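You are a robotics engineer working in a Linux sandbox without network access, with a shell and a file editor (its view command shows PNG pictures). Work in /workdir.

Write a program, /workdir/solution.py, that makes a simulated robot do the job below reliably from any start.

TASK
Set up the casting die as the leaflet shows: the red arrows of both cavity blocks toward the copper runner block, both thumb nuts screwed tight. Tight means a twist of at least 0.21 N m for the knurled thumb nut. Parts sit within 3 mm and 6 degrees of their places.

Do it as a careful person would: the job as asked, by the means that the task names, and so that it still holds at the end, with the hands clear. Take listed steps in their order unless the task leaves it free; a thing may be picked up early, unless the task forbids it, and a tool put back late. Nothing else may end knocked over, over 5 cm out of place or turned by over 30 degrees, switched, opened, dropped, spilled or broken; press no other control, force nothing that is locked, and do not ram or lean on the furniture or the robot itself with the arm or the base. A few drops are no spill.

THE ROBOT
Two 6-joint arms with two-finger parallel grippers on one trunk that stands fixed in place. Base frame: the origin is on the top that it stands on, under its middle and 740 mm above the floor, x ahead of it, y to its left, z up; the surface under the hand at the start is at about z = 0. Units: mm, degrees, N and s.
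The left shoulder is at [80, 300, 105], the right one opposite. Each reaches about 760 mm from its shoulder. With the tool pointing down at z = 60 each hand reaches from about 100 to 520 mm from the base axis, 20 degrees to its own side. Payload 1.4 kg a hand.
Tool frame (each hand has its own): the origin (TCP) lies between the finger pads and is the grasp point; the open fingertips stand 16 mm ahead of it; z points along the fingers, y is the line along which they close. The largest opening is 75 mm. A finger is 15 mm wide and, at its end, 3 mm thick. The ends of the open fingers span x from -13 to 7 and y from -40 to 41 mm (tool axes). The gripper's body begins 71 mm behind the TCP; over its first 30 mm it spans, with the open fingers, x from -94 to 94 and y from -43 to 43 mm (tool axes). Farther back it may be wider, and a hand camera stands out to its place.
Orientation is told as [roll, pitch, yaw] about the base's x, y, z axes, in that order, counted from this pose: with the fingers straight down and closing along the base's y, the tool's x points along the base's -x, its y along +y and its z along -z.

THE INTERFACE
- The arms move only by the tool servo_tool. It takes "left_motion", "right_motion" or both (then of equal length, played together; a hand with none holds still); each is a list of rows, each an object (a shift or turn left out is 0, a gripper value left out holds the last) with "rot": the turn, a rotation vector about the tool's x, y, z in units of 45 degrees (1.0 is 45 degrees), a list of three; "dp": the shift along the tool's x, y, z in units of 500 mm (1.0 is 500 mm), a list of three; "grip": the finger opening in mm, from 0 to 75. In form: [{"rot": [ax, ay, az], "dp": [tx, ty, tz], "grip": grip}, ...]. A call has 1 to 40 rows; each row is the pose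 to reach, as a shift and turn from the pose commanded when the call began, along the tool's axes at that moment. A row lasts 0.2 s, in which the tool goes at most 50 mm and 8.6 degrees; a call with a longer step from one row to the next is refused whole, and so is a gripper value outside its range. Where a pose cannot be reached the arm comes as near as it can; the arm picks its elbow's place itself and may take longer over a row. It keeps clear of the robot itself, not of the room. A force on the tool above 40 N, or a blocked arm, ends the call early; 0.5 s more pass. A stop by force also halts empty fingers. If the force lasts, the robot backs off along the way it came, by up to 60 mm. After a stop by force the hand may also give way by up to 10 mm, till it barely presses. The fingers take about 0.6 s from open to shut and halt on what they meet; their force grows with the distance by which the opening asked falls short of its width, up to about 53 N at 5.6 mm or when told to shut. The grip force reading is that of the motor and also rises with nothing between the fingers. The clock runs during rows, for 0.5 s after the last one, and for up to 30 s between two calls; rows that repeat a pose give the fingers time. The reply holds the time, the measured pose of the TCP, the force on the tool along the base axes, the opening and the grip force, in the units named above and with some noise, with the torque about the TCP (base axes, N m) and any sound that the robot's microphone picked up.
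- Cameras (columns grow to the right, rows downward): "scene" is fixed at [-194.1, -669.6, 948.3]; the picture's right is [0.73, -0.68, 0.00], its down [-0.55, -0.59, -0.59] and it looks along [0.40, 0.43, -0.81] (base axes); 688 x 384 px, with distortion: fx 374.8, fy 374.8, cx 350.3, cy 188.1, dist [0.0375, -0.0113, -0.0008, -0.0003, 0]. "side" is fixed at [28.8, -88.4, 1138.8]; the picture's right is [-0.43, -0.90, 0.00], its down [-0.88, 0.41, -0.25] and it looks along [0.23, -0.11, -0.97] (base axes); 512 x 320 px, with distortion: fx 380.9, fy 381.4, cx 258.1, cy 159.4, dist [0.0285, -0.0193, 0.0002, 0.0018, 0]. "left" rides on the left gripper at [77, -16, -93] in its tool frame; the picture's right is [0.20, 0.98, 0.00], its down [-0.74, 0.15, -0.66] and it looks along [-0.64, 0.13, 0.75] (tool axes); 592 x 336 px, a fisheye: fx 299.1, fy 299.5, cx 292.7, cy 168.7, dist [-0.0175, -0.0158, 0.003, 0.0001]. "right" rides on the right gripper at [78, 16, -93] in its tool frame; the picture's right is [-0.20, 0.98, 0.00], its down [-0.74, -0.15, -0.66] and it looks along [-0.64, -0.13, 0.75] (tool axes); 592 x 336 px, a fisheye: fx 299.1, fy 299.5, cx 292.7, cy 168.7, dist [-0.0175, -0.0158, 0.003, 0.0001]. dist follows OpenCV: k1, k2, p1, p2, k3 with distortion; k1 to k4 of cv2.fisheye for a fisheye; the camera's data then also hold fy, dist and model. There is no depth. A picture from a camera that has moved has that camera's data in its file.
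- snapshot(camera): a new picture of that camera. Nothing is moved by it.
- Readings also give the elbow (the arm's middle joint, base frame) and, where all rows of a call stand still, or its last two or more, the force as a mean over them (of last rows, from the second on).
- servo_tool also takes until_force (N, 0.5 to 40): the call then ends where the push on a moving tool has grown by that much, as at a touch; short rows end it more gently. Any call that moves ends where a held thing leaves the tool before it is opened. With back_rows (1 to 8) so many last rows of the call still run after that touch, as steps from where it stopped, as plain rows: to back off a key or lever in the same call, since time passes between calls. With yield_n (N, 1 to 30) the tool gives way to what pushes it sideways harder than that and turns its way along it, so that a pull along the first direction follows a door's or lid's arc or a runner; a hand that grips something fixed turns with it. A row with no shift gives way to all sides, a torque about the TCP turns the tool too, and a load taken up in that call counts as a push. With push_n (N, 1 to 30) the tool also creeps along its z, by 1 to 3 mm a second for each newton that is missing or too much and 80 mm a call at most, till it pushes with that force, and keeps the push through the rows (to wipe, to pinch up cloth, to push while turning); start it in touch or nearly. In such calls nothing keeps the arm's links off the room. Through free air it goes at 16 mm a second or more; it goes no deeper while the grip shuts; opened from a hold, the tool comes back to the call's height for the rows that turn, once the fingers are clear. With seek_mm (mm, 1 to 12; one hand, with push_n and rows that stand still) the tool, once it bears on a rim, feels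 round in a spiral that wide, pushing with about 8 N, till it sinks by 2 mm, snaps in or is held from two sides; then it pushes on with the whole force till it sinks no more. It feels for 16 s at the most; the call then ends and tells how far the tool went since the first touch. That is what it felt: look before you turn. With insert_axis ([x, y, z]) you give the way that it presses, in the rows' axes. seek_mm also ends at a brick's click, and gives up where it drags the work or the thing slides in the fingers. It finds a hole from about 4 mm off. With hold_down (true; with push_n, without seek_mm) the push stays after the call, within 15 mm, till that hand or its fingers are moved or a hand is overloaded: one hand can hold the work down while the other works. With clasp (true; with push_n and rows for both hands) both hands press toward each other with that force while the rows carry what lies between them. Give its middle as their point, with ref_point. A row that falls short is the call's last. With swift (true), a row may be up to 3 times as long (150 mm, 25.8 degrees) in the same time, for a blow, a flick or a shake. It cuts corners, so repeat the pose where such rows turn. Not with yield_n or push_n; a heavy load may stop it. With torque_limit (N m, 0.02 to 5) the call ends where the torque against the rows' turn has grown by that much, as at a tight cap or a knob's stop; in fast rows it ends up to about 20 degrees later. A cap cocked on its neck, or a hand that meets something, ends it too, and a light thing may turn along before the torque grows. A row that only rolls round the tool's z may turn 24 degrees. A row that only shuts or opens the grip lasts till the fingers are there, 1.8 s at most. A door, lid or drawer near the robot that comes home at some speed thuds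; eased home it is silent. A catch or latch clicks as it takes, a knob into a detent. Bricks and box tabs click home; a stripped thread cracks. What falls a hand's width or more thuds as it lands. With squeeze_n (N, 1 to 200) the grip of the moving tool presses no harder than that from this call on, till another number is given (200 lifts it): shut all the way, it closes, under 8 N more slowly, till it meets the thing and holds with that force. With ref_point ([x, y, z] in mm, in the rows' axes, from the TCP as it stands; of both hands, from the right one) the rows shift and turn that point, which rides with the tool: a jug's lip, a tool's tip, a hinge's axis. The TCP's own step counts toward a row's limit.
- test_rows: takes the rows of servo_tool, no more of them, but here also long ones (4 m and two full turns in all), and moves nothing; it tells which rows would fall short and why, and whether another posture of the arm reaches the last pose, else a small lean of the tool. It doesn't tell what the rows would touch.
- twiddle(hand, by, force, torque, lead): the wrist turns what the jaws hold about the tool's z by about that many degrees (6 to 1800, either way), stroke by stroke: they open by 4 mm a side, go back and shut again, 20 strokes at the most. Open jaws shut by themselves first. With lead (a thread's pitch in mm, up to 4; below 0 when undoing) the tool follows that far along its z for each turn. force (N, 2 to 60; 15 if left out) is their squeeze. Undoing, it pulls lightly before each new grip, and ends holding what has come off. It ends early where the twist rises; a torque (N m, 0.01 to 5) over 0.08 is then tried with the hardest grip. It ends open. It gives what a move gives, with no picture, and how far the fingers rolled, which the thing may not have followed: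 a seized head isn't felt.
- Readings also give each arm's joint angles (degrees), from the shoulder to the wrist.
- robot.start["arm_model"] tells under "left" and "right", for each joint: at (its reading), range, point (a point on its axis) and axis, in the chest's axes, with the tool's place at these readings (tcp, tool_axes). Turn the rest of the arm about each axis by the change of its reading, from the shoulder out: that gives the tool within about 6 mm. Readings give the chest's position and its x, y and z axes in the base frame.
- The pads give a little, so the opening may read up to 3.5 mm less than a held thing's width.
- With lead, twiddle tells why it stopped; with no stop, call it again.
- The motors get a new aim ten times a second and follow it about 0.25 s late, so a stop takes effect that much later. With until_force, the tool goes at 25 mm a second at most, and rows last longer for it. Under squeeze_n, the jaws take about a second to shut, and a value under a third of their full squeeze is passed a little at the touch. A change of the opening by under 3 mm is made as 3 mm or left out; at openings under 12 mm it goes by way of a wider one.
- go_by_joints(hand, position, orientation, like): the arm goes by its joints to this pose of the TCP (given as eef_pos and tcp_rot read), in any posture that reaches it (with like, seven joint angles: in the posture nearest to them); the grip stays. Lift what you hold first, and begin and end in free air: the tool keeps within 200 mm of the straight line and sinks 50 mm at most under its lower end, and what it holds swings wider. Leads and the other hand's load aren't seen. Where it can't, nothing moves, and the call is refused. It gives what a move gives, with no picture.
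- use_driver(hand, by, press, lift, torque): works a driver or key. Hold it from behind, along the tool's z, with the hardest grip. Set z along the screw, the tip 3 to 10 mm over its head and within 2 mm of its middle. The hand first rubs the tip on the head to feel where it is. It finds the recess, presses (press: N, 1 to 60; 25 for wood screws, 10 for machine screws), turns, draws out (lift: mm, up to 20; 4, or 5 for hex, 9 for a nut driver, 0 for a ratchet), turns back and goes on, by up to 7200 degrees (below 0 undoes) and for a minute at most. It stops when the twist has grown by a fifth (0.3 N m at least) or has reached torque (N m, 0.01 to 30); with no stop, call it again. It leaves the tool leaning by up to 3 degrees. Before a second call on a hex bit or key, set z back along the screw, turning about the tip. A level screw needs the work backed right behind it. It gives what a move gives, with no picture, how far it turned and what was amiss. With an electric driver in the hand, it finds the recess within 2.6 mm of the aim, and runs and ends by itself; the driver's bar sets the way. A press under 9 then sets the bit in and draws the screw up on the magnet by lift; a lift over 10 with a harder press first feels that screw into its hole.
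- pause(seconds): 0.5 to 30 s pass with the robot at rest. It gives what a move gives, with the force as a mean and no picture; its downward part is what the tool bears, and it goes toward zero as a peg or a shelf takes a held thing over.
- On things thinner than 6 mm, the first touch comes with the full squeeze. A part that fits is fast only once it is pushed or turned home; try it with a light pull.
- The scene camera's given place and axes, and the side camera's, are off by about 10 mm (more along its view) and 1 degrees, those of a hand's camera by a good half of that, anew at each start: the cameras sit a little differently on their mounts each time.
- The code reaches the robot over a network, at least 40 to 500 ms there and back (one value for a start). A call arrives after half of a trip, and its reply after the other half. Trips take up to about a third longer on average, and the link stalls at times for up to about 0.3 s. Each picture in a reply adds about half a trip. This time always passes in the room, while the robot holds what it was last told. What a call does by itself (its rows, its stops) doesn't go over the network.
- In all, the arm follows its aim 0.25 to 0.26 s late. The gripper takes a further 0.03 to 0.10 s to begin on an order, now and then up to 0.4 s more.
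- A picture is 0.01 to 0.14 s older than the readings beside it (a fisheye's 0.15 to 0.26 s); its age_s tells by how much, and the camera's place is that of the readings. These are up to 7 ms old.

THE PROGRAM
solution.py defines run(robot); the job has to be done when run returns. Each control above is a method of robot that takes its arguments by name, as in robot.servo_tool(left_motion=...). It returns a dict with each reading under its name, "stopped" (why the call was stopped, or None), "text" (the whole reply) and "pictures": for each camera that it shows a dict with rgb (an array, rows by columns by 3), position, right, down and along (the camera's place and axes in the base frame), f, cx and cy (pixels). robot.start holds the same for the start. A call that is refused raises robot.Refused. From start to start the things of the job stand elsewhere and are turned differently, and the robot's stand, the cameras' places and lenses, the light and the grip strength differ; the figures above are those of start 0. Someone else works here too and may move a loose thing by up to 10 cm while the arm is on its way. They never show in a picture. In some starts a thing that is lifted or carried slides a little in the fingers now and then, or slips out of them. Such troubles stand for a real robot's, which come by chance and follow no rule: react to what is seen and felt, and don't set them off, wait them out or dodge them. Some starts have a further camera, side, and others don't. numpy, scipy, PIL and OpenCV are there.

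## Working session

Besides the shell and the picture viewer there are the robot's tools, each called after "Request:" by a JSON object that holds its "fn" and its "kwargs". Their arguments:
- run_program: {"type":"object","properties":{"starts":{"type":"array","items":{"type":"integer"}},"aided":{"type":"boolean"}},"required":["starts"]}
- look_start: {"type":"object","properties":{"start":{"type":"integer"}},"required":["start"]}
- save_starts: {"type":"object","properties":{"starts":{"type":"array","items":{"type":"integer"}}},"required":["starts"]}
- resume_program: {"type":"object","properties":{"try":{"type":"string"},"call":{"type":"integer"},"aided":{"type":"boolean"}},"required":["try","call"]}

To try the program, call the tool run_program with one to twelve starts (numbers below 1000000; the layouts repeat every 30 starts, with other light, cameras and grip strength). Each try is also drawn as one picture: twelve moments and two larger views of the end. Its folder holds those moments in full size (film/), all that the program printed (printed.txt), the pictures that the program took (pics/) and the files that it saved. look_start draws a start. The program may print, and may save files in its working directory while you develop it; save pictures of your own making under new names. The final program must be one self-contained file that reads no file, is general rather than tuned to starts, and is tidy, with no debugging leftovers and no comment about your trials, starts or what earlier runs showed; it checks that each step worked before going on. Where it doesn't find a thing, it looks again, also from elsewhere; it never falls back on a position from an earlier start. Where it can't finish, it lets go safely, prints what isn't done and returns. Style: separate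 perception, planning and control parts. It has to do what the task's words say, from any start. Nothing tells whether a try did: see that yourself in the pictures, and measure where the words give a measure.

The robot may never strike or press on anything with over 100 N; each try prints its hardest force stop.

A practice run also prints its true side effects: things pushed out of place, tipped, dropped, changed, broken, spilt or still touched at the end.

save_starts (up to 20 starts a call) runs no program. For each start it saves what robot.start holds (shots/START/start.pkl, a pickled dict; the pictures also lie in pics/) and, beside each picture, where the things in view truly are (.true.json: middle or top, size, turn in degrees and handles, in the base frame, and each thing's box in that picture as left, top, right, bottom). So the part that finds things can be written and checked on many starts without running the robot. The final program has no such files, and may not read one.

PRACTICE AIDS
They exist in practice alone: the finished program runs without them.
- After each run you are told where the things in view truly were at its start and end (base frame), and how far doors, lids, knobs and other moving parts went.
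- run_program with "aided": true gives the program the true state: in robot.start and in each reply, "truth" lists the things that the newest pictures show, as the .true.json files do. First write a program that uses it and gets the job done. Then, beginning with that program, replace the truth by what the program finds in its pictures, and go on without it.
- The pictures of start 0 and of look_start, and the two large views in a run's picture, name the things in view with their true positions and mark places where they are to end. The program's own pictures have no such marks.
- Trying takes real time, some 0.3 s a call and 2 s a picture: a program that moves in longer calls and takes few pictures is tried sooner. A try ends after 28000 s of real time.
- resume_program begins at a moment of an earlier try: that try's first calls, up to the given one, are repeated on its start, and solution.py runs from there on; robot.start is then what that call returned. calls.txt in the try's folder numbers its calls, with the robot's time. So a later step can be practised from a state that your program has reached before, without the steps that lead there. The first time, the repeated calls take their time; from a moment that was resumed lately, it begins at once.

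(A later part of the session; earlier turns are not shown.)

```bash
cd /workdir && cat src/50_space.py src/52_planner.py src/60_arm.py
```

```text
# ======================================================================================
# Planning: free space
# ======================================================================================

ROOMY = 25.0
LINK_RADIUS = 42.0
HIGH_POSTURE = np.array([0.0, -5, 85, 80, 90, 0])


def distance_between(shape, pose, other, other_pose):
    relative = inverse(other_pose) @ pose
    return min(other.nearest(apply(relative, shape.probes), ROOMY), shape.nearest(apply(inverse(relative), other.probes), ROOMY))


class Space:
    """What stands in one arm's way at the moment."""

    def __init__(self, world, bench, side, without=None, parked=None):
        """The body `without` is left out; with `parked`, the other arm is taken to be in its posture there."""
        self.world, self.bench, self.side, self.chain = world, bench, side, world.chains[side]
        self.things = [(body.kind.shape, world.pose(body))
                       for body in world.bodies if body.parent != side and body is not without]
        other = opposite(side)
        posture = parked[other] if parked else world.postures[other][0]
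        self.things.append((hand_shape(OPEN), world.true_forward(other, posture)[0]))
        self.other_spine = world.chains[other].spine(posture)
        self.middles = np.array([apply(pose, np.mean(shape.bounds, axis=0)) for shape, pose in self.things])
        self.radii = np.array([length(np.ptp(shape.bounds, axis=0)) / 2 for shape, _ in self.things])

    def room_of(self, shape, pose):
        """How far a shape is from everything but the bench's top."""
        points = apply(pose, shape.probes)
        room = min(self.world.trunk.nearest(points, ROOMY), self.bench.room(points),
                   cdist(points[::3], self.other_spine).min() - LINK_RADIUS)
        for index in np.flatnonzero(cdist(self.middles, points[::3]).min(axis=1) < self.radii + ROOMY):
            room = min(room, distance_between(shape, pose, *self.things[index]))
        return room

    def room(self, joints, gap, load=None):
        """The room round the arm, its hand and its load (a shape and its pose in the hand), and the room below them."""
        tool = self.world.true_forward(self.side, joints)[0]
        spine, hand = self.chain.spine(joints), hand_shape(2 * round(gap / 2))
        flanks = (spine[2:, None] + LINK_RADIUS * np.array([[1, 0, 0], [0, 1, 0], [0, -1, 0], [0, 0, -1]])).reshape(-1, 3)
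        room = min(self.bench.room(flanks), cdist(spine, self.other_spine).min() - 2 * LINK_RADIUS,
                   np.hypot(*spine[:, :2].T).min() - 50 - LINK_RADIUS + 15)
        below = np.inf
        for shape, pose in [(hand, tool)] + ([(load[0], tool @ load[1])] if load else []):
            room = min(room, self.room_of(shape, pose),
                       shape.nearest(apply(inverse(pose), spine[:7]), 2 * LINK_RADIUS) - LINK_RADIUS + 12)
            below = min(below, apply(pose, shape.corners)[:, 2].min())
        return room, below

    def room_along(self, corners, gap, load, enough):
        """The least room on the straight ways between postures; near both ends less is needed."""
        path = np.vstack([corners[:1]] + [self.chain.steps(a, b, 22) for a, b in zip(corners, corners[1:])])
        places = np.array([self.chain.pose(joints)[:3, 3] for joints in path])
        turned = np.minimum(np.abs(path - path[0]).max(axis=1), np.abs(path - path[-1]).max(axis=1))
        away = np.maximum(cdist(places, places[[0, -1]]).min(axis=1), turned)
        least = ROOMY
        for index in np.random.default_rng(0).permutation(np.arange(1, len(path) - 1)):
            least = min(least, min(self.room(path[index], gap, load)) + max(0, 16 - away[index] / 3))
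            if least < enough:
                break
        return least

    def route(self, start, end, gap, load=None):
        """Postures that lead from one to another in free air, the lowest way first; None if there is none."""
        def raised(joints, share):
            return joints + (HIGH_POSTURE - joints) * share * np.array([0, 1, 1, 1, 1, 0])

        def detours():
            yield []
            for shares in sorted(itertools.product((0.12, 0.3, 0.6, 1.0), repeat=2), key=sum):
                yield [raised(start, shares[0]), raised(end, shares[1])]
            random = np.random.default_rng(0)
            for _ in range(150):
                middle = raised(start + (end - start) * random.random(), 1) + random.normal(size=6) * (15, 20, 15, 10, 0, 60)
                yield [raised(start, random.random()), np.clip(middle, *(self.chain.limits + (6, -6)).T), raised(end, random.random())]

        best = (3.0, None)
        for detour in detours():
            room = self.room_along([start, *detour, end], gap, load, best[0])
            if room > best[0]:
                best = (room, [*detour, end])
            if best[0] > 18 or (best[0] > 12 and len(detour) > 2):
                break
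        return best[1]
# ======================================================================================
# Planning: grasps and moves
# ======================================================================================

PITCHES = (0, -10, 10, -20, 20, -30, 30, -37, 37)
STEEP_PITCHES = (-45, 45, -53, 53, -60, 60)


@dataclass
class Move:
    """A body's way to a goal in one grip."""
    body: Body
    side: str
    grasp: np.ndarray            # the tool's pose in the body's frame
    goal: np.ndarray
    spin: np.ndarray             # the turn at the goal that makes no difference to the body's looks
    opening: float
    seat: Seat
    cost: float

    @property
    def width(self):
        return width_across(self.body.kind, self.grasp)


def width_across(kind, grasp):
    return float(np.abs(grasp[:2, 1]) @ kind.size[:2]) if not kind.round else kind.size[0]


def grasp_of(kind, closing, pitch):
    return shift(z=kind.grip_height) @ tool_attitude(closing, pitch) @ shift(z=kind.bite - FINGERTIP)


def lift_for(body):
    return 42.0 if body.kind is PILLAR else 32.0


class Planner:
    """Chooses the arm and the grasp for each part, and free places where a part can change hands."""

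    def __init__(self, world, bench, parked):
        self.world, self.bench, self.parked = world, bench, parked

    def effort(self, space, tools, gap):
        """What it costs to bring the hand through these poses, the first one at the body; inf if it can't be done."""
        joints, cost = None, 0.0
        postures = []
        for tool in tools:
            joints = self.world.solve(space.side, tool, joints, margin=4.5)
            if joints is None:
                return np.inf
            postures.append(joints)
        for joints in (postures[0], postures[-1]):
            room, below = space.room(joints, gap)
            if room < 1.5 or below < 1.5:
                return np.inf
            cost = max(cost, 12 / room + max(0, 12 - space.chain.slack(joints)) / 6)
        return cost + space.chain.radius(tools[0][:3, 3]) / 200 + abs(postures[0][5]) / 200 + abs(tools[0][2, 1]) * 30

    def best_turn(self, space, body, pose, grasp, ways, gap):
        """Of the grasps that look alike, the cheapest for a body at this pose, with its cost."""
        grasps = [spin @ grasp for spin in body.kind.equivalents(np.eye(4))]
        grasps = [grasp for grasp in grasps if abs((pose @ grasp)[2, 1]) < 0.2 and (pose @ grasp)[2, 2] < -0.45]
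        costs = [self.effort(space, [way @ grasp for way in (pose, *ways)], gap) for grasp in grasps]
        return min(zip(costs, grasps), key=lambda pair: pair[0], default=(np.inf, None))

    def direct(self, body, pose, goal, seat=None, sides=SIDES, pitches=None):
        """The best move that takes a body from a pose to a goal in one grip, or None."""
        kind, best = body.kind, None
        if pitches is None:
            pitches = (0,) if seat and kind is NUT else PITCHES + (STEEP_PITCHES if tilt_of(pose) > 20 else ())
        if seat:
            ways_in = [goal @ shift(*point) for point in seat.lane[::-1]]
        else:
            ways_in = [shift(z=lift_for(body)) @ goal]
        closings = kind.closings
        if not seat and not kind.round and kind.size[0] < OPEN - 5:
            closings = np.arange(0, kind.period, 90)
        for side in sorted(sides, key=lambda side: self.world.chains[side].radius(pose[:3, 3])):
            space = Space(self.world, self.bench, side, body, self.parked)
            for spare, pitch, closing in itertools.product((20, 11), pitches, closings):
                cost = abs(pitch) / 12 + (spare < 20) + 3 * (closing not in kind.closings)
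                if best and best.cost < cost + 3:
                    continue
                grasp = grasp_of(kind, closing, pitch)
                width = width_across(kind, grasp)
                opening = min(width + spare, OPEN)
                taking, take = self.best_turn(space, body, pose, grasp, [shift(z=lift_for(body)) @ pose], opening)
                if cost + taking + 1.5 < (best.cost if best else np.inf):
                    leaving, leave = self.best_turn(space, body, goal, grasp, ways_in, width + 10)
                    if cost + taking + leaving < (best.cost if best else np.inf):
                        best = Move(body, side, take, goal, leave @ inverse(take), opening, seat, cost + taking + leaving)
        return best

    def free_places(self, body, toward):
        """Places on the bare bench with room round them, those near a point first."""
        reach = length(body.kind.size[:2]) / 2
        places = self.bench.bare(reach + 15)
        others = np.vstack([apply(self.world.pose(other), other.kind.shape.probes)
                            for other in self.world.bodies if other is not body] + [self.world.trunk.probes])
        places = places[places[:, 0] > 60]
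        room = cdist(places[:, :2], others[:, :2]).min(axis=1) - reach
        places, room = places[room > 18], room[room > 18]
        chosen = []
        for index in np.argsort(np.linalg.norm(places[:, :2] - toward[:2], axis=1) - 4 * np.minimum(room, 45)):
            if all(length(places[index] - other) > 45 for other in chosen):
                chosen.append(places[index])
                yield places[index]

    def relay(self, body, goal, seat):
        """A move to a free place from which the body can be taken to its seat, or None."""
        kind, pose = body.kind, self.world.pose(body)
        toward = np.array([230.0, (pose[1, 3] + 2 * goal[1, 3]) / 3])
        for place in itertools.islice(self.free_places(body, toward), 14):
            moves = []
            for yaw in [0] if kind.round else np.arange(0, kind.period, 45):
                stop = flat(*place[:2], yaw)
                first = self.direct(body, pose, stop)
                second = first and self.direct(body, stop, goal, seat, pitches=None if kind is NUT else PITCHES[:3])
                if second:
                    moves.append((first.cost + second.cost, first))
            if moves:
                return min(moves, key=lambda pair: pair[0])[1]
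        return None

    def set_down(self, body, side):
        """A move that sets a held body on a free place."""
        kind, tool = body.kind, self.world.pose(side)
        grasp = inverse(self.world.pose(body)) @ tool
        space = Space(self.world, self.bench, side, body, self.parked)
        for place in itertools.islice(self.free_places(body, tool[:3, 3]), 40):
            stops = [flat(*place[:2], yaw) for yaw in range(0, 360, 30)]
            costs = [self.effort(space, [stop @ grasp, shift(z=lift_for(body)) @ stop @ grasp], width_across(kind, grasp) + 10)
                     for stop in stops]
            if min(costs) < np.inf:
                return Move(body, side, grasp, stops[np.argmin(costs)], np.eye(4), OPEN, None, min(costs))
        raise Trouble(f"there is no place to set the {kind.name} down")

    def riders(self, plate):
        """The bodies that stand on the plate or lean on it."""
        return [body for body in self.world.bodies if body.kind in LOOSE and not body.fitted
                and distance_between(body.kind.shape, self.world.pose(body), PLATE.shape, self.world.pose(plate)) < 2.5
                and apply(self.world.pose(body), body.kind.middle)[2] > body.kind.size[2] / 2 + 4]

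    def aside(self, body):
        """A move that takes a body out of the way."""
        pose = self.world.pose(body)
        for place in itertools.islice(self.free_places(body, np.array([230.0, pose[1, 3]])), 14):
            move = self.direct(body, pose, flat(*place[:2], yaw_of(pose)))
            if move:
                return move
        raise Trouble(f"the {body.kind.name} can't be taken out of the way")

    def next_move(self, bodies, seats):
        """The next move toward filling one of these seats with one of these bodies."""
        die = self.world.pose(self.world.of_kind(BOLSTER)[0])
        for rider in self.riders(bodies[0]) if bodies[0].kind is PLATE else []:
            return self.aside(rider)
        pairs = sorted(itertools.product(bodies, seats),
                       key=lambda pair: length((self.world.pose(pair[0]) - die @ pair[1].pose)[:3, 3]))
        for body, seat in pairs:
            move = self.direct(body, self.world.pose(body), die @ seat.pose, seat)
            if move:
                return move
        for body, seat in pairs:
            move = self.relay(body, die @ seat.pose, seat)
            if move:
                return move
        raise Trouble(f"no way is found to take the {bodies[0].kind.name} to its place")
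# ======================================================================================
# Control: one arm
# ======================================================================================

DITHER = np.array([0.55, 1.25, -1.05, 0.7, 0.9, 0.85])
DROOP = np.array([0.0, 0.22, 0.15, 0, 0, 0])
STIFFNESS = np.array([80, 80, 80, 10, 10, 10]) * RAD    # N m a degree
JOINT_FRICTION_TORQUE = 0.06                            # what the reading shows of it in a roll, N m
FULL_SQUEEZE = 200
DOWN = np.array([0.0, 0.0, -1.0])


class Arm:
    """Plays joint paths through servo_tool and keeps track of what was commanded.

    `aim` is the last command and `goal` the readings that it was meant to bring about. They differ
    by how far the joints give way to the load's `weight`, to a `push`, and by their `droop`.
    """

    def __init__(self, robot, side):
        self.robot, self.side = robot, side
        self.chain = Chain(robot.start, side)
        self.read(robot.start)
        self.aim, self.goal, self.droop = self.joints.copy(), self.joints.copy(), DROOP.copy()
        self.push = np.zeros(3)
        self.bear(0.0)

    def call(self, control, **arguments):
        try:
            self.read(getattr(self.robot, control)(**arguments))
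        except self.robot.Refused as refusal:
            self.goal = self.joints.copy()
            raise Trouble(f"a move of the {self.side} arm was refused: {refusal}") from refusal

    def read(self, reply):
        """Takes in a reply. The joint angles and the tool's pose are rounded, so both are used."""
        joints = np.array(reply[f"{self.side}_joint angles"])[MOVING_JOINTS]
        self.reading = shift(*reply[f"{self.side}_eef_pos"])
        self.reading[:3, :3] = Rotation.from_euler("xyz", reply[f"{self.side}_tcp_rot"], degrees=True).as_matrix()
        self.reading = self.reading @ TOOL_DOWN
        pose, twists = self.chain.forward(joints)
        weights = np.array([0.5, 0.5, 0.5, 1, 1, 1])
        design = np.vstack([adjoint(inverse(pose)) @ twists * weights[:, None], np.eye(6)])
        misfit = np.concatenate([to_twist(inverse(pose) @ self.reading) * weights, np.zeros(6)])
        self.joints = joints + np.linalg.lstsq(design, misfit, rcond=None)[0]
        self.gap, self.squeeze = reply[f"{self.side}_finger_gap"], reply[f"{self.side}_finger_force"]
        self.force, self.torque = reply[f"{self.side}_contact_force"], reply[f"{self.side}_ft_torque"]
        self.reply = reply

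    @property
    def posture(self):
        """The joint angles, and how far each trails its command."""
        return self.joints.copy(), self.goal - self.joints

    def bear(self, weight, point=(0, 0, 0)):
        """Tells about what the load weighs, and where its foot is in the tool's frame."""
        self.weight, self.weight_doubt, self.point = weight, (0.3 * weight) ** 2, point

    def give(self, joints, force):
        """How far the joints give way to a force on the load."""
        pose, twists = self.chain.forward(joints)
        moments = twists[:3] / RAD + np.cross(twists[3:].T, apply(pose, self.point)).T
        return force @ moments / 1000 / STIFFNESS

    def command_for(self, joints, push):
        return joints - self.droop + self.give(joints, push - self.weight * DOWN)

    def learn(self):
        """Puts what the arm lacks after coming to rest in free air down to its load and its droop."""
        lack, pattern = self.joints - self.goal, self.give(self.joints, DOWN)
        gain = pattern / (0.25 * FRICTION_LAG) ** 2
        self.weight_doubt /= 1 + self.weight_doubt * gain @ pattern
        more = self.weight_doubt * gain @ lack
        self.weight += more
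        self.droop += 0.2 * (lack - more * pattern)

    def jump(self, joints):
        """Goes by go_by_joints, after which the commanded pose is known again."""
        target = self.chain.pose(joints)
        angles = Rotation.from_matrix((target @ TOOL_DOWN)[:3, :3]).as_euler("xyz", degrees=True)
        self.call("go_by_joints", hand=self.side, position=target[:3, 3].tolist(), orientation=angles.tolist(),
                  like=np.insert(joints, 2, 0.0).tolist())
        self.aim, self.goal = np.array(joints), np.array(joints)

    def rows(self, path, grip=None):
        start = inverse(self.chain.pose(self.aim))
        twists = [to_twist(start @ self.chain.pose(joints)) for joints in path]
        extra = {} if grip is None else {"grip": float(np.clip(grip, 0, OPEN))}
        return [{"dp": (twist[:3] / 500).tolist(), "rot": (twist[3:] / 45).tolist(), **extra} for twist in twists]

    def play(self, path, grip=None, **options):
        """Commands these postures, one a row; returns whether all of them were played."""
        for first in range(0, len(path), 40):
            piece = path[first:first + 40]
            self.call("servo_tool", **{f"{self.side}_motion": self.rows(piece, grip)}, **options)
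            if self.reply["stopped"]:
                self.aim, self.goal = self.joints.copy(), self.joints.copy()
                return False
            self.aim = np.array(piece[-1])
        return True

    def travel(self, corners, grip=None, push=(0, 0, 0)):
        """Goes briskly by these postures; each joint is led by as much as its friction holds it back."""
        path, self.push = [], np.array(push, float)
        for corner in corners:
            lead = np.clip((corner - self.goal) / 0.5, -1, 1) * FRICTION_LAG * 0.9
            path += [self.command_for(joints, self.push) + lead for joints in self.chain.steps(self.goal, corner, 30)]
            self.goal = np.array(corner)
        return self.play(path + path[-1:] * 4, grip)

    def creep(self, corners, stride=2.5, shake=1.7, fading=12, push=(0, 0, 0), stay=0, grip=None, **options):
        """Goes slowly by these postures while a small tremor, which fades at the end, undoes the friction.

        Meanwhile the push changes to `push`; then the tremor goes on for `stay` rows.
        """
        path = []
        for corner in corners:
            path += list(self.chain.steps(self.goal, corner, stride))
            self.goal = np.array(corner)
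        path += [self.goal] * max(int(length(self.push - push) / 1.5) + 1 - len(path), 0)
        path = [self.command_for(*row) for row in zip(path, np.linspace(self.push, push, len(path) + 1)[1:])]
        sizes = np.concatenate([np.full(len(path) + stay, shake), np.linspace(shake, 0.6, fading), [0] * (1 + 2 * (0 < fading < 8))])
        path += path[-1:] * (len(sizes) - len(path))
        self.push = np.array(push, float)
        return self.play(path + np.outer(sizes * (-1) ** np.arange(len(sizes)), DITHER), grip, **options)

    def grip(self, opening, squeeze=FULL_SQUEEZE):
        return self.play([self.aim] * 2, opening, squeeze_n=squeeze)
```

```bash
cd /workdir && cat src/62_hand.py src/64_fitting.py dev/dbg.py dev/x4r.py dev/rec.py
```

```text
# ======================================================================================
# Control: one hand
# ======================================================================================

NUDGED = np.array([1.5, 1.5, 0.05, 0.05, 0.05, 1.5])
IN_HAND = np.array([1.2, 0.3, 1.2, 0.7, 2.5, 0.7])
IN_SEAT = np.array([0.5, 0.5, 0.25, 0.3, 0.3, 0.5])


class Hand:
    """An arm with its camera: it looks, takes parts and puts them down."""

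    def __init__(self, arm, world, eyes, bench):
        self.arm, self.side, self.world, self.eyes, self.bench = arm, arm.side, world, eyes, bench
        self.load, self.held_gap = None, 0.0

    def sync(self):
        self.world.set_posture(self.side, *self.arm.posture)

    def picture(self):
        data = self.arm.robot.snapshot(camera=self.side)["pictures"][self.side]
        picture = Picture(data, self.side, self.arm.posture, self.arm.gap)
        self.eyes.enter(picture)
        return picture

    def look(self, *bodies):
        """Takes a picture and follows these bodies in it, and those round them."""
        self.last = self.picture()
        eye = self.world.camera(self.side)[0][:3, 3]
        others = [body for body in self.world.bodies
                  if body not in bodies and length(self.world.pose(body)[:3, 3] - eye) < 260 + body.kind.size[0] / 2]
        return self.eyes.follow(self.last, [*others, *bodies])

    def make_sure_of(self, body):
        if not self.look(body).get(body):
            raise Trouble(f"the {body.kind.name} isn't where it was", body)

    def posture_for(self, tool, near=True):
        joints = self.world.solve(self.side, tool, self.arm.goal if near else None, margin=1.0)
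        if joints is None:
            raise Trouble(f"the {self.side} arm can't reach a pose")
        return joints

    def holding(self, pose):
        """The tool's pose at which the load is at this pose."""
        return pose @ inverse(self.world.pose(self.load)) @ self.world.pose(self.side)

    @property
    def carried(self):
        """The load's shape and its pose in the hand, or None."""
        return self.load and (self.load.kind.shape, inverse(self.holding(np.eye(4))))

    def check(self, finished):
        self.sync()
        if self.load and self.arm.gap < self.held_gap - 4:
            body, self.load = self.load, None
            self.arm.bear(0.0)
            raise Trouble(f"the {body.kind.name} slipped out of the hand", body)
        if not finished:
            raise Trouble(f"the {self.side} arm was stopped: {self.arm.reply['stopped']}")

    def fly(self, joints, opening=None):
        """Goes to a posture by a free way."""
        gap = max(self.arm.gap, opening or 0)
        corners = Space(self.world, self.bench, self.side).route(self.arm.goal, joints, gap, self.carried)
        if corners is None:
            raise Trouble(f"there is no free way for the {self.side} arm")
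        self.check(self.arm.travel(corners, opening))

    def ease(self, *tools, **manner):
        """Goes slowly through these poses of the tool, in straight lines."""
        corners, start = [], self.world.true_forward(self.side, self.arm.goal)[0]
        for tool in tools:
            twist = to_twist(inverse(start) @ tool)
            count = 1 + int(length(twist[:3]) / 20)
            corners += [self.posture_for(start @ from_twist(twist * (k + 1) / count)) for k in range(count)]
            start = tool
        self.check(self.arm.creep(corners, **manner))

    def settle(self, *tools, stride=3.0):
        """Like `ease`, for a pose in free air; what the arm then lacks tells how much it droops."""
        self.ease(*tools, stride=stride, shake=1.9, fading=18)
        self.arm.learn()

    def take(self, move):
        """Grips the move's body and lifts it."""
        world, body = self.world, move.body

        def above(height):
            return shift(z=height) @ world.pose(body) @ move.grasp

        self.fly(self.posture_for(above(lift_for(body)), near=False), move.opening)
        world.shake(body, NUDGED)
        self.make_sure_of(body)
        self.settle(above(body.kind.size[2] - body.kind.grip_height + body.kind.bite + 9), stride=4)
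        self.make_sure_of(body)
        for _ in range(3):
            self.settle(above(0))
            self.look(body)
            miss = to_twist(inverse(above(0)) @ world.pose(self.side))
            if np.all(np.abs(miss[:3]) < (1.2, 2.0, 1.5)):
                break
        self.check(self.arm.grip(0))
        if not -4.5 < self.arm.gap - move.width < 2:
            raise Trouble(f"the fingers closed to {self.arm.gap} mm on the {body.kind.name}")
        lifted = above(lift_for(body))
        tool = world.pose(self.side)
        world.put(body, tool @ from_twist(-miss * (1, 0, 1, 0, 1, 0)) @ inverse(move.grasp), self.side, IN_HAND, tool)
        self.load, self.held_gap = body, self.arm.gap
        self.arm.bear(body.kind.weight, inverse(move.grasp)[:3, 3])
        self.ease(lifted, stride=3, fading=2)

    def see_load(self, *others):
        """Looks where the load is in the hand; it may have slid."""
        if not self.look(self.load, *others).get(self.load, True):
            raise Trouble(f"the {self.load.kind.name} isn't seen in the hand")

    def release(self, parent, pose, deviation):
        """Takes all strain off the load, lets go of it where it stands and draws back."""
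        body, self.load = self.load, None
        self.arm.bear(0.0)
        self.arm.goal = self.arm.joints.copy()
        self.check(self.arm.creep([], shake=1.4, fading=5))
        self.check(self.arm.grip(self.arm.gap + 10))
        self.world.put(body, pose, parent, deviation)

    def back_off(self):
        """After a trouble: eases an empty grip and rises straight up till the hand is in free air."""
        self.sync()
        if np.abs(self.arm.joints - self.arm.goal).max() > 2.5:
            self.arm.goal = self.arm.joints.copy()
        if not self.load and self.arm.squeeze > 3:
            self.arm.grip(self.arm.gap + 11)
        space = Space(self.world, self.bench, self.side)
        start = self.world.pose(self.side)
        for height in range(0, 100, 10):
            joints = self.world.solve(self.side, shift(z=height) @ start, self.arm.goal, margin=1.0)
            if joints is None:
                height -= 10
                break
            if min(space.room(joints, self.arm.gap, self.carried)) > 16:
                break
        if height > 0:
            self.ease(shift(z=height) @ start, stride=3, fading=2)

    def put_down(self, move):
        """Sets the load on the bench."""
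        body, goal = self.load, move.goal @ move.spin
        self.fly(self.posture_for(self.holding(shift(z=lift_for(body)) @ goal), near=False))
        self.see_load()
        self.ease(self.holding(goal), push=2 * DOWN, fading=0, stay=2)
        x, y, _ = self.world.pose(body)[:3, 3]
        self.release(None, flat(x, y, yaw_of(self.world.pose(body))), ON_BENCH * (0.3, 0.3, 1, 1, 1, 0.5))
        self.ease(shift(z=lift_for(body)) @ self.world.pose(self.side), stride=4, fading=2)
        self.look(body)
# ======================================================================================
# Control: fitting a part into the die
# ======================================================================================


class Fitting:
    """Brings the part that a hand holds into its seat."""

    def __init__(self, hand, move):
        self.hand, self.world, self.body, self.seat, self.spin = hand, hand.world, move.body, move.seat, move.spin
        self.die = self.world.of_kind(BOLSTER)[0]

    @property
    def frame(self):
        return self.world.pose(self.die) @ self.seat.pose

    def tool_for(self, pose):
        return self.hand.holding(self.frame @ pose @ self.spin)

    def offset(self):
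        """The twist by which the part is off its seat."""
        return to_twist(inverse(self.frame) @ self.world.pose(self.body) @ inverse(self.spin))

    def hover_for(self, stages):
        first = stages[0]
        x = self.seat.lane[-1][0] or first.place[0]
        return Stage((x, first.place[1], self.seat.lane[-1][2]), first.lean).pose

    def ways(self):
        """The variants of the seat's stages that the arm can play, the roomiest first."""
        hand, rated = self.hand, []
        space = Space(self.world, hand.bench, hand.side)
        for variant in self.seat.variants:
            for share in (1.0, 0.6, 0.0):
                stages = [stage.mapped(variant, share) for stage in self.seat.stages]
                postures = [self.world.solve(hand.side, self.tool_for(pose), hand.arm.goal, margin=3.5)
                            for pose in (self.hover_for(stages), stages[0].pose)]
                if all(joints is not None for joints in postures):
                    room = min(*space.room(postures[1], hand.arm.gap), 8)
                    if room > 1 or not share:
                        rated.append((30 * share + room + min(hand.arm.chain.slack(postures[0]), 15) / 3, stages))
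                        break
        return [stages for _, stages in sorted(rated, key=lambda pair: -pair[0])[:4]]

    def approach(self):
        hand = self.hand
        hand.fly(hand.posture_for(self.tool_for(shift(*self.seat.lane[0])), near=False))
        hand.see_load(self.die)
        hand.settle(*(self.tool_for(shift(*point)) for point in self.seat.lane[:-1]), stride=4)

    def attempt(self, stages):
        """One try at the fit; returns whether the part went in."""
        hand, hover = self.hand, self.hover_for(stages)
        hand.ease(self.tool_for(shift(*self.seat.lane[-1])), stride=3, fading=0)
        for _ in range(3):
            hand.settle(self.tool_for(hover))
            hand.see_load(self.die)
            if np.all(np.abs(self.offset() - to_twist(hover))[:3] < (1.2, 1.2, 2.5)):
                break
        for stage in stages:
            hand.ease(self.tool_for(stage.pose), push=self.frame[:3, :3] @ stage.push, stay=stage.stay, stride=2,
                      fading=2 * (stage is stages[-1]))
            if stage is stages[-1]:
                hand.see_load(self.die)
            if self.offset()[2] > stage.ceiling:
                return False
        return length(self.offset()[:2]) < 3

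    def insert(self):
        self.approach()
        for stages in itertools.islice(itertools.cycle(self.ways()), 6):
            if self.attempt(stages):
                return
        raise Trouble(f"the {self.body.kind.name} doesn't go in")

    def let_go(self):
        """Lets go of the part, which from now on counts as a piece of the die."""
        height = self.offset()[2] if self.body.kind is NUT else 0.0
        self.hand.release(self.die, self.frame @ shift(z=height) @ self.spin, IN_SEAT)
        self.seat.body, self.body.fitted = self.body, True

    def leave(self):
        """Lets go, draws back and looks whether the part sits in its place."""
        hand, out = self.hand, self.tool_for(shift(z=self.seat.lane[0][2]))
        self.let_go()
        hand.ease(out, stride=4, fading=2)
        if not hand.look(self.body).get(self.body, True):
            print(f"The {self.body.kind.name} isn't seen in its seat")
def _wrap(cls,name,after):
    f=getattr(cls,name)
    def g(s,*a,**k):
        r=f(s,*a,**k);after(s,r,*a,**k);return r
    setattr(cls,name,g)
def _n(): return _R[0].base+len(_R[0].log)
def _fl(x): return '['+' '.join(f'{v:.1f}' for v in x)+']'
_cur=[None]
def _look(s,r,*b):
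    if b: draw(s,str(_n()),b)
    L(' ',_n(),'look',sum(r.values()),'/',len(r),' '.join(_ms.get(k,'-') for k in b),'MISS' if b and not r.get(b[0]) else '',_fl(_cur[0].offset()) if _cur[0] else '',f'gap {s.arm.gap} w {s.arm.weight:.1f}')
_ms={}
def _m(s,r,p,b): _ms[b]=f'{r.support:.2f}/{r.seen:.2f}' if r else '-'
_wrap(Eyes,'match',_m)
_hl=Hand.look
def _pre(s,*b):
    f=io.BytesIO();_P(f).dump((0,(s.world,s.side,s.arm.posture,s.arm.gap,b)));open(f'ck_look{_n()+1}.pkl','wb').write(_zl.compress(f.getvalue(),1))
    return _hl(s,*b)
import io
Hand.look=_pre
_wrap(Hand,'look',_look)
def _ease(s,r,*a,**k):
    if _cur[0] and 'push' in k: L('   ',_n(),'stage',_fl(_cur[0].offset()),_fl(s.arm.force))
_wrap(Hand,'ease',_ease)
def _init(s,r,*a): _cur[0]=s
_wrap(Fitting,'__init__',_init)
_take=Hand.take
def _t(s,m):
    _cur[0]=None;L(_n(),'TAKE',m.body.kind.name,m.side,'pitch',round(180-tilt_of(m.grasp)),'cost',round(m.cost,1),'seat' if m.seat else 'relay',_fl(s.world.pose(m.body)[:3,3]));_take(s,m)
Hand.take=_t
_wrap(Fitting,'attempt',lambda s,r,st:L('  attempt',r,_fl(st[0].lean)))
def L(*a):
    with open('trace.txt','a') as f: print(*a,file=f)
_job=[None]
def _hook(cls,name):
    f=getattr(cls,name)
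    def g(s,*a,**k):
        _job[0]=s;save(s,str(_n()));return f(s,*a,**k)
    setattr(cls,name,g)
_hook(Job,'loose')
_rc=Job.recover
def _recover(s,t):
    _cur[0]=None;L(_n(),'TROUBLE',t);print('  at',_n());save((s,t),'t'+str(_n()));return _rc(s,t)
Job.recover=_recover
_wrap(Screwing,'turn',lambda s,r,p:L('   ',_n(),'turn',len(p),r and round(r,2),'h',round(s.height,1),s.arm.torque[2],s.arm.squeeze))
_wrap(Screwing,'__init__',lambda *a:_cur.__setitem__(0,None))
_wrap(Screwing,'tighten',lambda s,r:L(_n(),'TIGHT',round(s.twist,2)))
def fresh(old):
    for new,o in zip(leaflet(),old.steps):
        for a,b in zip(new,o): b.lane,b.stages,b.variants,b.z=a.lane,a.stages,a.variants,a.z
    if not hasattr(old,'scout'):
        old.scout=Scout(old.hands,old.world,old.eyes,old.bench);old.scout.parked=old.parked;old.nuts={}
    return old
def run(robot):
    job=fresh(restore(CK))
    for action in (job.work,job.withdraw):
        try: action()
        except Trouble as t: print('Stopped',t)
    print(job.undone())
import pickle as _pk, time as _tm, traceback as _tb, zlib as _zl, io as _io
np.set_printoptions(precision=2,suppress=True,linewidth=200)
class _Rec:
    def __init__(s,robot):
        s._r=robot;s.start=robot.start;s.Refused=robot.Refused;s.log=[];s.base=0
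    def __getattr__(s,name):
        f=getattr(s._r,name)
        def g(**kw):
            try: o=f(**kw)
            except s.Refused as e:
                s.log.append((name,kw,str(e)));raise
            c=dict(o);c['pictures']={k:{a:(b if a!='rgb' else cv2.imencode('.png',b)[1]) for a,b in p.items()} for k,p in o.get('pictures',{}).items()}
            s.log.append((name,kw,c));return o
        return g
_R=[None]
class _P(_pk.Pickler):
    def persistent_id(s,o):
        if isinstance(o,_Rec): return ('robot',0)
        if isinstance(o,Picture): return ('none',0)
        if isinstance(o,Kind): return ('g',[k for k,v in globals().items() if v is o and k.isupper()][0])
        if isinstance(o,type) and globals().get(o.__name__) is o and o.__module__==Kind.__module__: return ('g',o.__name__)
class _U(_pk.Unpickler):
    def persistent_load(s,p): return _R[0] if p[0]=='robot' else None if p[0]=='none' else globals()[p[1]]
def save(obj,name):
    n=_R[0].base+len(_R[0].log) if _R[0] else 0
    with open(f'ck_{name}.pkl','wb') as f: _P(f).dump((n,obj))
    return n
def restore(path):
    d=open(path,'rb').read();n,obj=_U(_io.BytesIO(d if d[0]==128 else _zl.decompress(d))).load()
    if _R[0]: _R[0].base=n
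    return obj
def draw(hand,name,bodies,scale=2):
    p=hand.last;im=cv2.resize(p.rgb[...,::-1].astype(np.uint8),None,fx=scale,fy=scale,interpolation=cv2.INTER_CUBIC)
    for b in bodies:
        v=hand.world.view(hand.side,b)[0]
        if v[2,3]<10: continue
        for u in Edges(p,b.kind.shape,v,hand.eyes.blockers(p,v,b.kind,b)).pixels: cv2.circle(im,tuple(np.round(((u+.5)*scale-.5)*16).astype(int).tolist()),14,(0,255,0),-1,cv2.LINE_AA,4)
    cv2.imwrite(f'my_{name}.png',im)
_run=globals().get('run')
def run(robot):
    r=_R[0]=_Rec(robot);t=_tm.process_time()
    try: _run(r)
    except Exception: _tb.print_exc()
    finally:
        _pk.dump((robot.start,r.log),open('log.pkl','wb'));print('cpu',round(_tm.process_time()-t),'calls',r.base+len(r.log))
```

Request:
{"fn": "resume_program", "kwargs": {"try": "023_start11", "call": 507}}

```text
start 11: the program ran to its end; ended at 2396 s after 263 calls; force stops 0; side effects: none; picture: runs/027_start11/film.png
truly, at the start (base frame, mm): copper runner block middle [394.0, 216.0, 19.0], turned -165.0 degrees; cavity block middle [513.0, 321.0, 10.0], turned 63.0 degrees; slot core middle [213.0, 81.0, 10.0], turned 76.0 degrees; cover block middle [298.0, 317.0, 6.0], turned -167.0 degrees; thick washer middle [199.0, 268.0, 6.0], turned -87.0 degrees; cavity block middle [142.0, -114.0, 10.0], turned 67.0 degrees; slot core middle [410.0, -153.0, 10.0], turned 27.0 degrees; cover block middle [134.0, 30.0, 6.0], turned -8.0 degrees; thick washer middle [467.0, -192.0, 6.0], turned 60.0 degrees; guide pillar middle [257.0, -279.0, 35.0], turned -104.0 degrees; guide pillar middle [306.0, -291.0, 35.0], turned -104.0 degrees; clamp plate middle [415.0, 38.0, 6.0], turned -79.0 degrees;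 sprue bush middle [444.0, -438.0, 12.0], turned -47.0 degrees; pouring cone middle [176.0, -270.0, 18.0], turned 146.0 degrees; knurled thumb nut middle [386.0, 336.0, 7.0], turned 93.0 degrees; knurled thumb nut middle [295.0, -451.0, 7.0], turned -10.0 degrees
truly, at the end (base frame, mm): copper runner block middle [285.0, 40.0, 29.0], turned -90.0 degrees; cavity block middle [285.0, 89.0, 26.0], turned -90.0 degrees; cover block middle [284.0, 90.0, 42.0], turned 90.0 degrees; thick washer middle [285.0, 137.0, 66.0], turned 169.0 degrees; cavity block middle [285.0, -9.0, 26.0], turned 90.0 degrees; cover block middle [284.0, -9.0, 42.0], turned -91.0 degrees; thick washer middle [285.0, -57.0, 66.0], turned 90.0 degrees; guide pillar middle [285.0, -80.0, 37.0], turned -144.0 degrees; guide pillar middle [285.0, 160.0, 37.0], turned 4.0 degrees; clamp plate middle [284.0, 39.0, 54.0], turned -90.0 degrees; sprue bush middle [285.0, 39.0, 60.0], turned 86.0 degrees; pouring cone middle [285.0, 38.0, 82.0], turned 10.0 degrees; knurled thumb nut middle [285.0, 137.0, 79.0], turned -10.0 degrees; knurled thumb nut middle [285.0, -57.0, 79.0], turned 43.0 degrees; wooden pin stand middle [341.0, -300.0, 11.0], turned -103.0 degrees; die bolster middle [285.0, 40.0, 45.0], turned -90.0 degrees
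[]
cpu 15 calls 770
```

```bash
cd /workdir && cut -c1-150 runs/027_start11/trace.txt | awk 'NR<=400' | grep -v '^  *[0-9]* look' ; cat runs/027_start11/printed.txt
```

```text
508 TAKE thumb nut left pitch 0 cost 4.8 seat [375.7 329.5 0.0]
    527 stage [-0.9 0.5 15.9 0.2 -10.5 -0.1] [-0.7 0.7 0.1]
    528 stage [1.3 0.5 13.7 -0.2 -10.6 -0.1] [-0.3 0.3 -1.3]
    529 stage [-0.1 -0.1 8.6 -0.5 -0.2 -0.1] [0.5 1.0 0.4]
    530 stage [0.3 0.2 6.8 -0.0 -0.1 0.0] [0.2 0.5 1.1]
  attempt True [-10.0 0.0]
    539 turn 30 0.11 h 7.0 0.09 12.7
    547 turn 30 0.07 h 6.9 0.06 8.8
    555 turn 30 0.01 h 6.0 0.07 8.4
    563 turn 30 0.04 h 4.8 0.06 8.0
    571 turn 30 0.08 h 4.2 0.07 13.9
    579 turn 30 0.07 h 3.4 0.05 11.0
    587 turn 30 0.03 h 2.9 0.1 8.6
    595 turn 30 0.02 h 1.6 0.09 12.8
598 TAKE thumb nut right pitch 0 cost 4.6 seat [273.2 -455.7 0.0]
    613 stage [-0.5 0.0 15.6 0.0 -10.5 0.2] [1.3 0.9 0.1]
    614 stage [1.3 0.4 13.0 0.3 -10.3 0.2] [-0.8 -1.2 -2.2]
    615 stage [0.2 -0.1 9.8 0.3 -0.4 0.2] [0.6 0.2 -0.3]
    616 stage [0.5 -0.1 6.8 0.2 -0.0 -0.0] [1.3 1.2 2.3]
  attempt True [-10.0 0.0]
    625 turn 30 -0.01 h 6.7 0.08 10.5
    633 turn 30 -0.01 h 5.8 0.08 8.1
    641 turn 30 -0.03 h 5.4 0.05 13.8
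    649 turn 30 0.05 h 4.8 0.07 14.9
    657 turn 30 0.02 h 4.4 0.03 8.7
    665 turn 30 0.01 h 3.6 0.11 14.2
    673 turn 30 0.0 h 2.7 0.07 13.2
    681 turn 30 -0.03 h 2.0 0.1 8.1
    690 turn 30 -0.02 h 1.1 0.05 13.7
    698 turn 30 -0.0 h 0.3 0.1 11.8
    706 turn 30 0.03 h -0.9 0.13 12.3
    721 turn 30 -0.03 h 0.9 0.07 10.4
    729 turn 30 0.17 h 0.2 0.22 11.2
    736 turn 4 0.02 h -0.2 0.1 43.8
    737 turn 4 0.41 h -0.2 0.45 42.6
    738 turn 4 0.42 h -0.2 0.52 45.3
739 TIGHT 0.41
    751 turn 4 0.37 h -0.2 0.36 45.6
    752 turn 4 0.52 h -0.2 0.49 44.2
753 TIGHT 0.37
    765 turn 4 0.17 h -0.6 0.24 49.2
    766 turn 4 0.38 h -0.6 0.45 49.6
    767 turn 4 0.65 h -0.6 0.64 47.0
768 TIGHT 0.38
[]
cpu 15 calls 770
```

View /workdir/runs/027_start11/film.png

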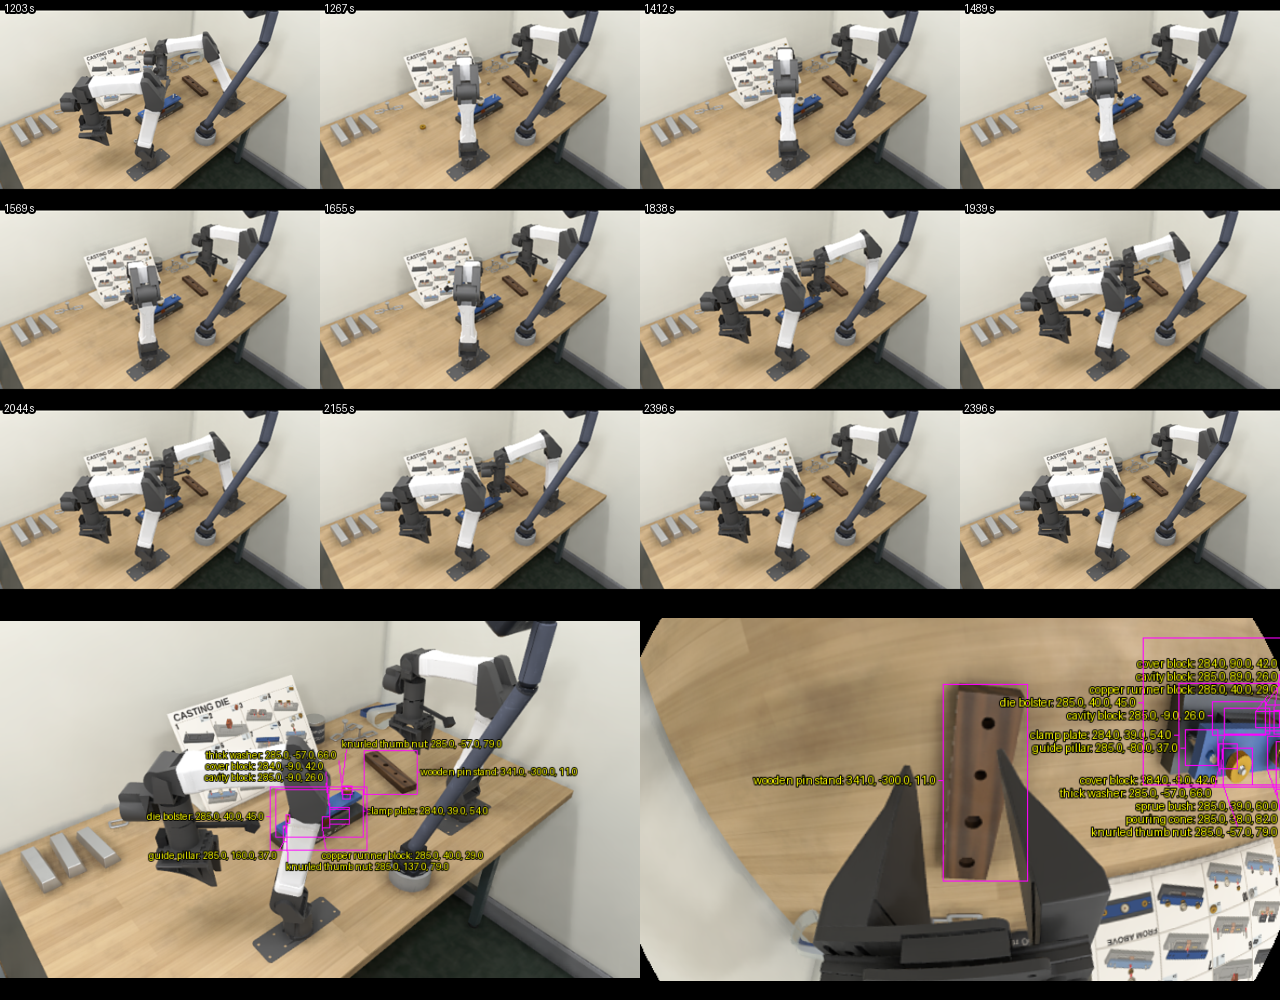

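```bash
cd /workdir && for d in runs/*; do echo "$d $(stat -c '%w' $d | cut -c6-19) $(stat -c '%y' $d/calls.txt | cut -c6-19) $(wc -l < $d/calls.txt) $(ls $d/pics | wc -l)"; done; tail -3 runs/027_start11/calls.txt | cut -c1-200
```

```text
runs/002_start1 12-28 03:02:03   8
runs/004_start1 12-28 03:06:12 01-01 00:00:00 28 34
runs/005_start1 12-28 03:08:51 01-01 00:00:00 39 44
runs/006_start1 12-28 03:11:20 01-01 00:00:00 176 180
runs/007_start1 12-28 03:21:12 01-01 00:00:00 117 8
runs/007_start12 12-28 03:21:12 01-01 00:00:00 117 8
runs/007_start7 12-28 03:21:13 01-01 00:00:00 117 8
runs/008_start1 12-28 03:23:08 01-01 00:00:00 64 8
runs/008_start7 12-28 03:23:08 01-01 00:00:00 64 8
runs/009_start0 12-28 03:36:46 01-01 00:00:00 56 60
runs/009_start10 12-28 03:36:56 01-01 00:00:00 56 60
runs/009_start12 12-28 03:36:45 01-01 00:00:00 56 60
runs/009_start18 12-28 03:36:57 01-01 00:00:00 56 60
runs/009_start23 12-28 03:36:46 01-01 00:00:00 56 60
runs/009_start7 12-28 03:36:45 01-01 00:00:00 56 60
runs/010_start7 12-28 04:00:03 01-01 00:00:00 113 8
runs/011_start11 12-28 04:05:03 01-01 00:00:00 77 80
runs/012_start11 12-28 04:08:48 01-01 00:00:00 117 34
runs/013_start11 12-28 04:14:39 01-01 00:00:00 131 26
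runs/014_start11 12-28 04:19:54 01-01 00:00:00 89 82
runs/015_start11 12-28 04:24:30 01-01 00:00:00 149 44
runs/016_start11 12-28 04:31:07 01-01 00:00:00 222 54
runs/017_start11 12-28 04:38:56 01-01 00:00:00 243 20
runs/018_start11 12-28 05:03:37 01-01 00:00:00 329 56
runs/019_start11 12-28 05:11:01 01-01 00:00:00 420 84
runs/020_start11 12-28 05:21:01 01-01 00:00:00 494 102
runs/021_start11 12-28 05:36:46 01-01 00:00:00 498 44
runs/022_start11 12-28 05:48:45 01-01 00:00:00 450 18
runs/023_start11 12-28 05:51:17 01-01 00:00:00 528 52
runs/024_start11 12-28 05:58:07 01-01 00:00:00 530 2
runs/025_start11 12-28 06:07:02 01-01 00:00:00 616 24
runs/026_start11 12-28 06:24:39 01-01 00:00:00 663 14
runs/027_start11 12-28 06:48:13 01-01 00:00:00 770 94
768 2387.2 s servo_tool
769 2391.6 s servo_tool
770 2395.6 s servo_toolstat: cannot statx 'runs/002_start1/calls.txt': No such file or directory
bash: runs/002_start1/calls.txt: No such file or directory
```

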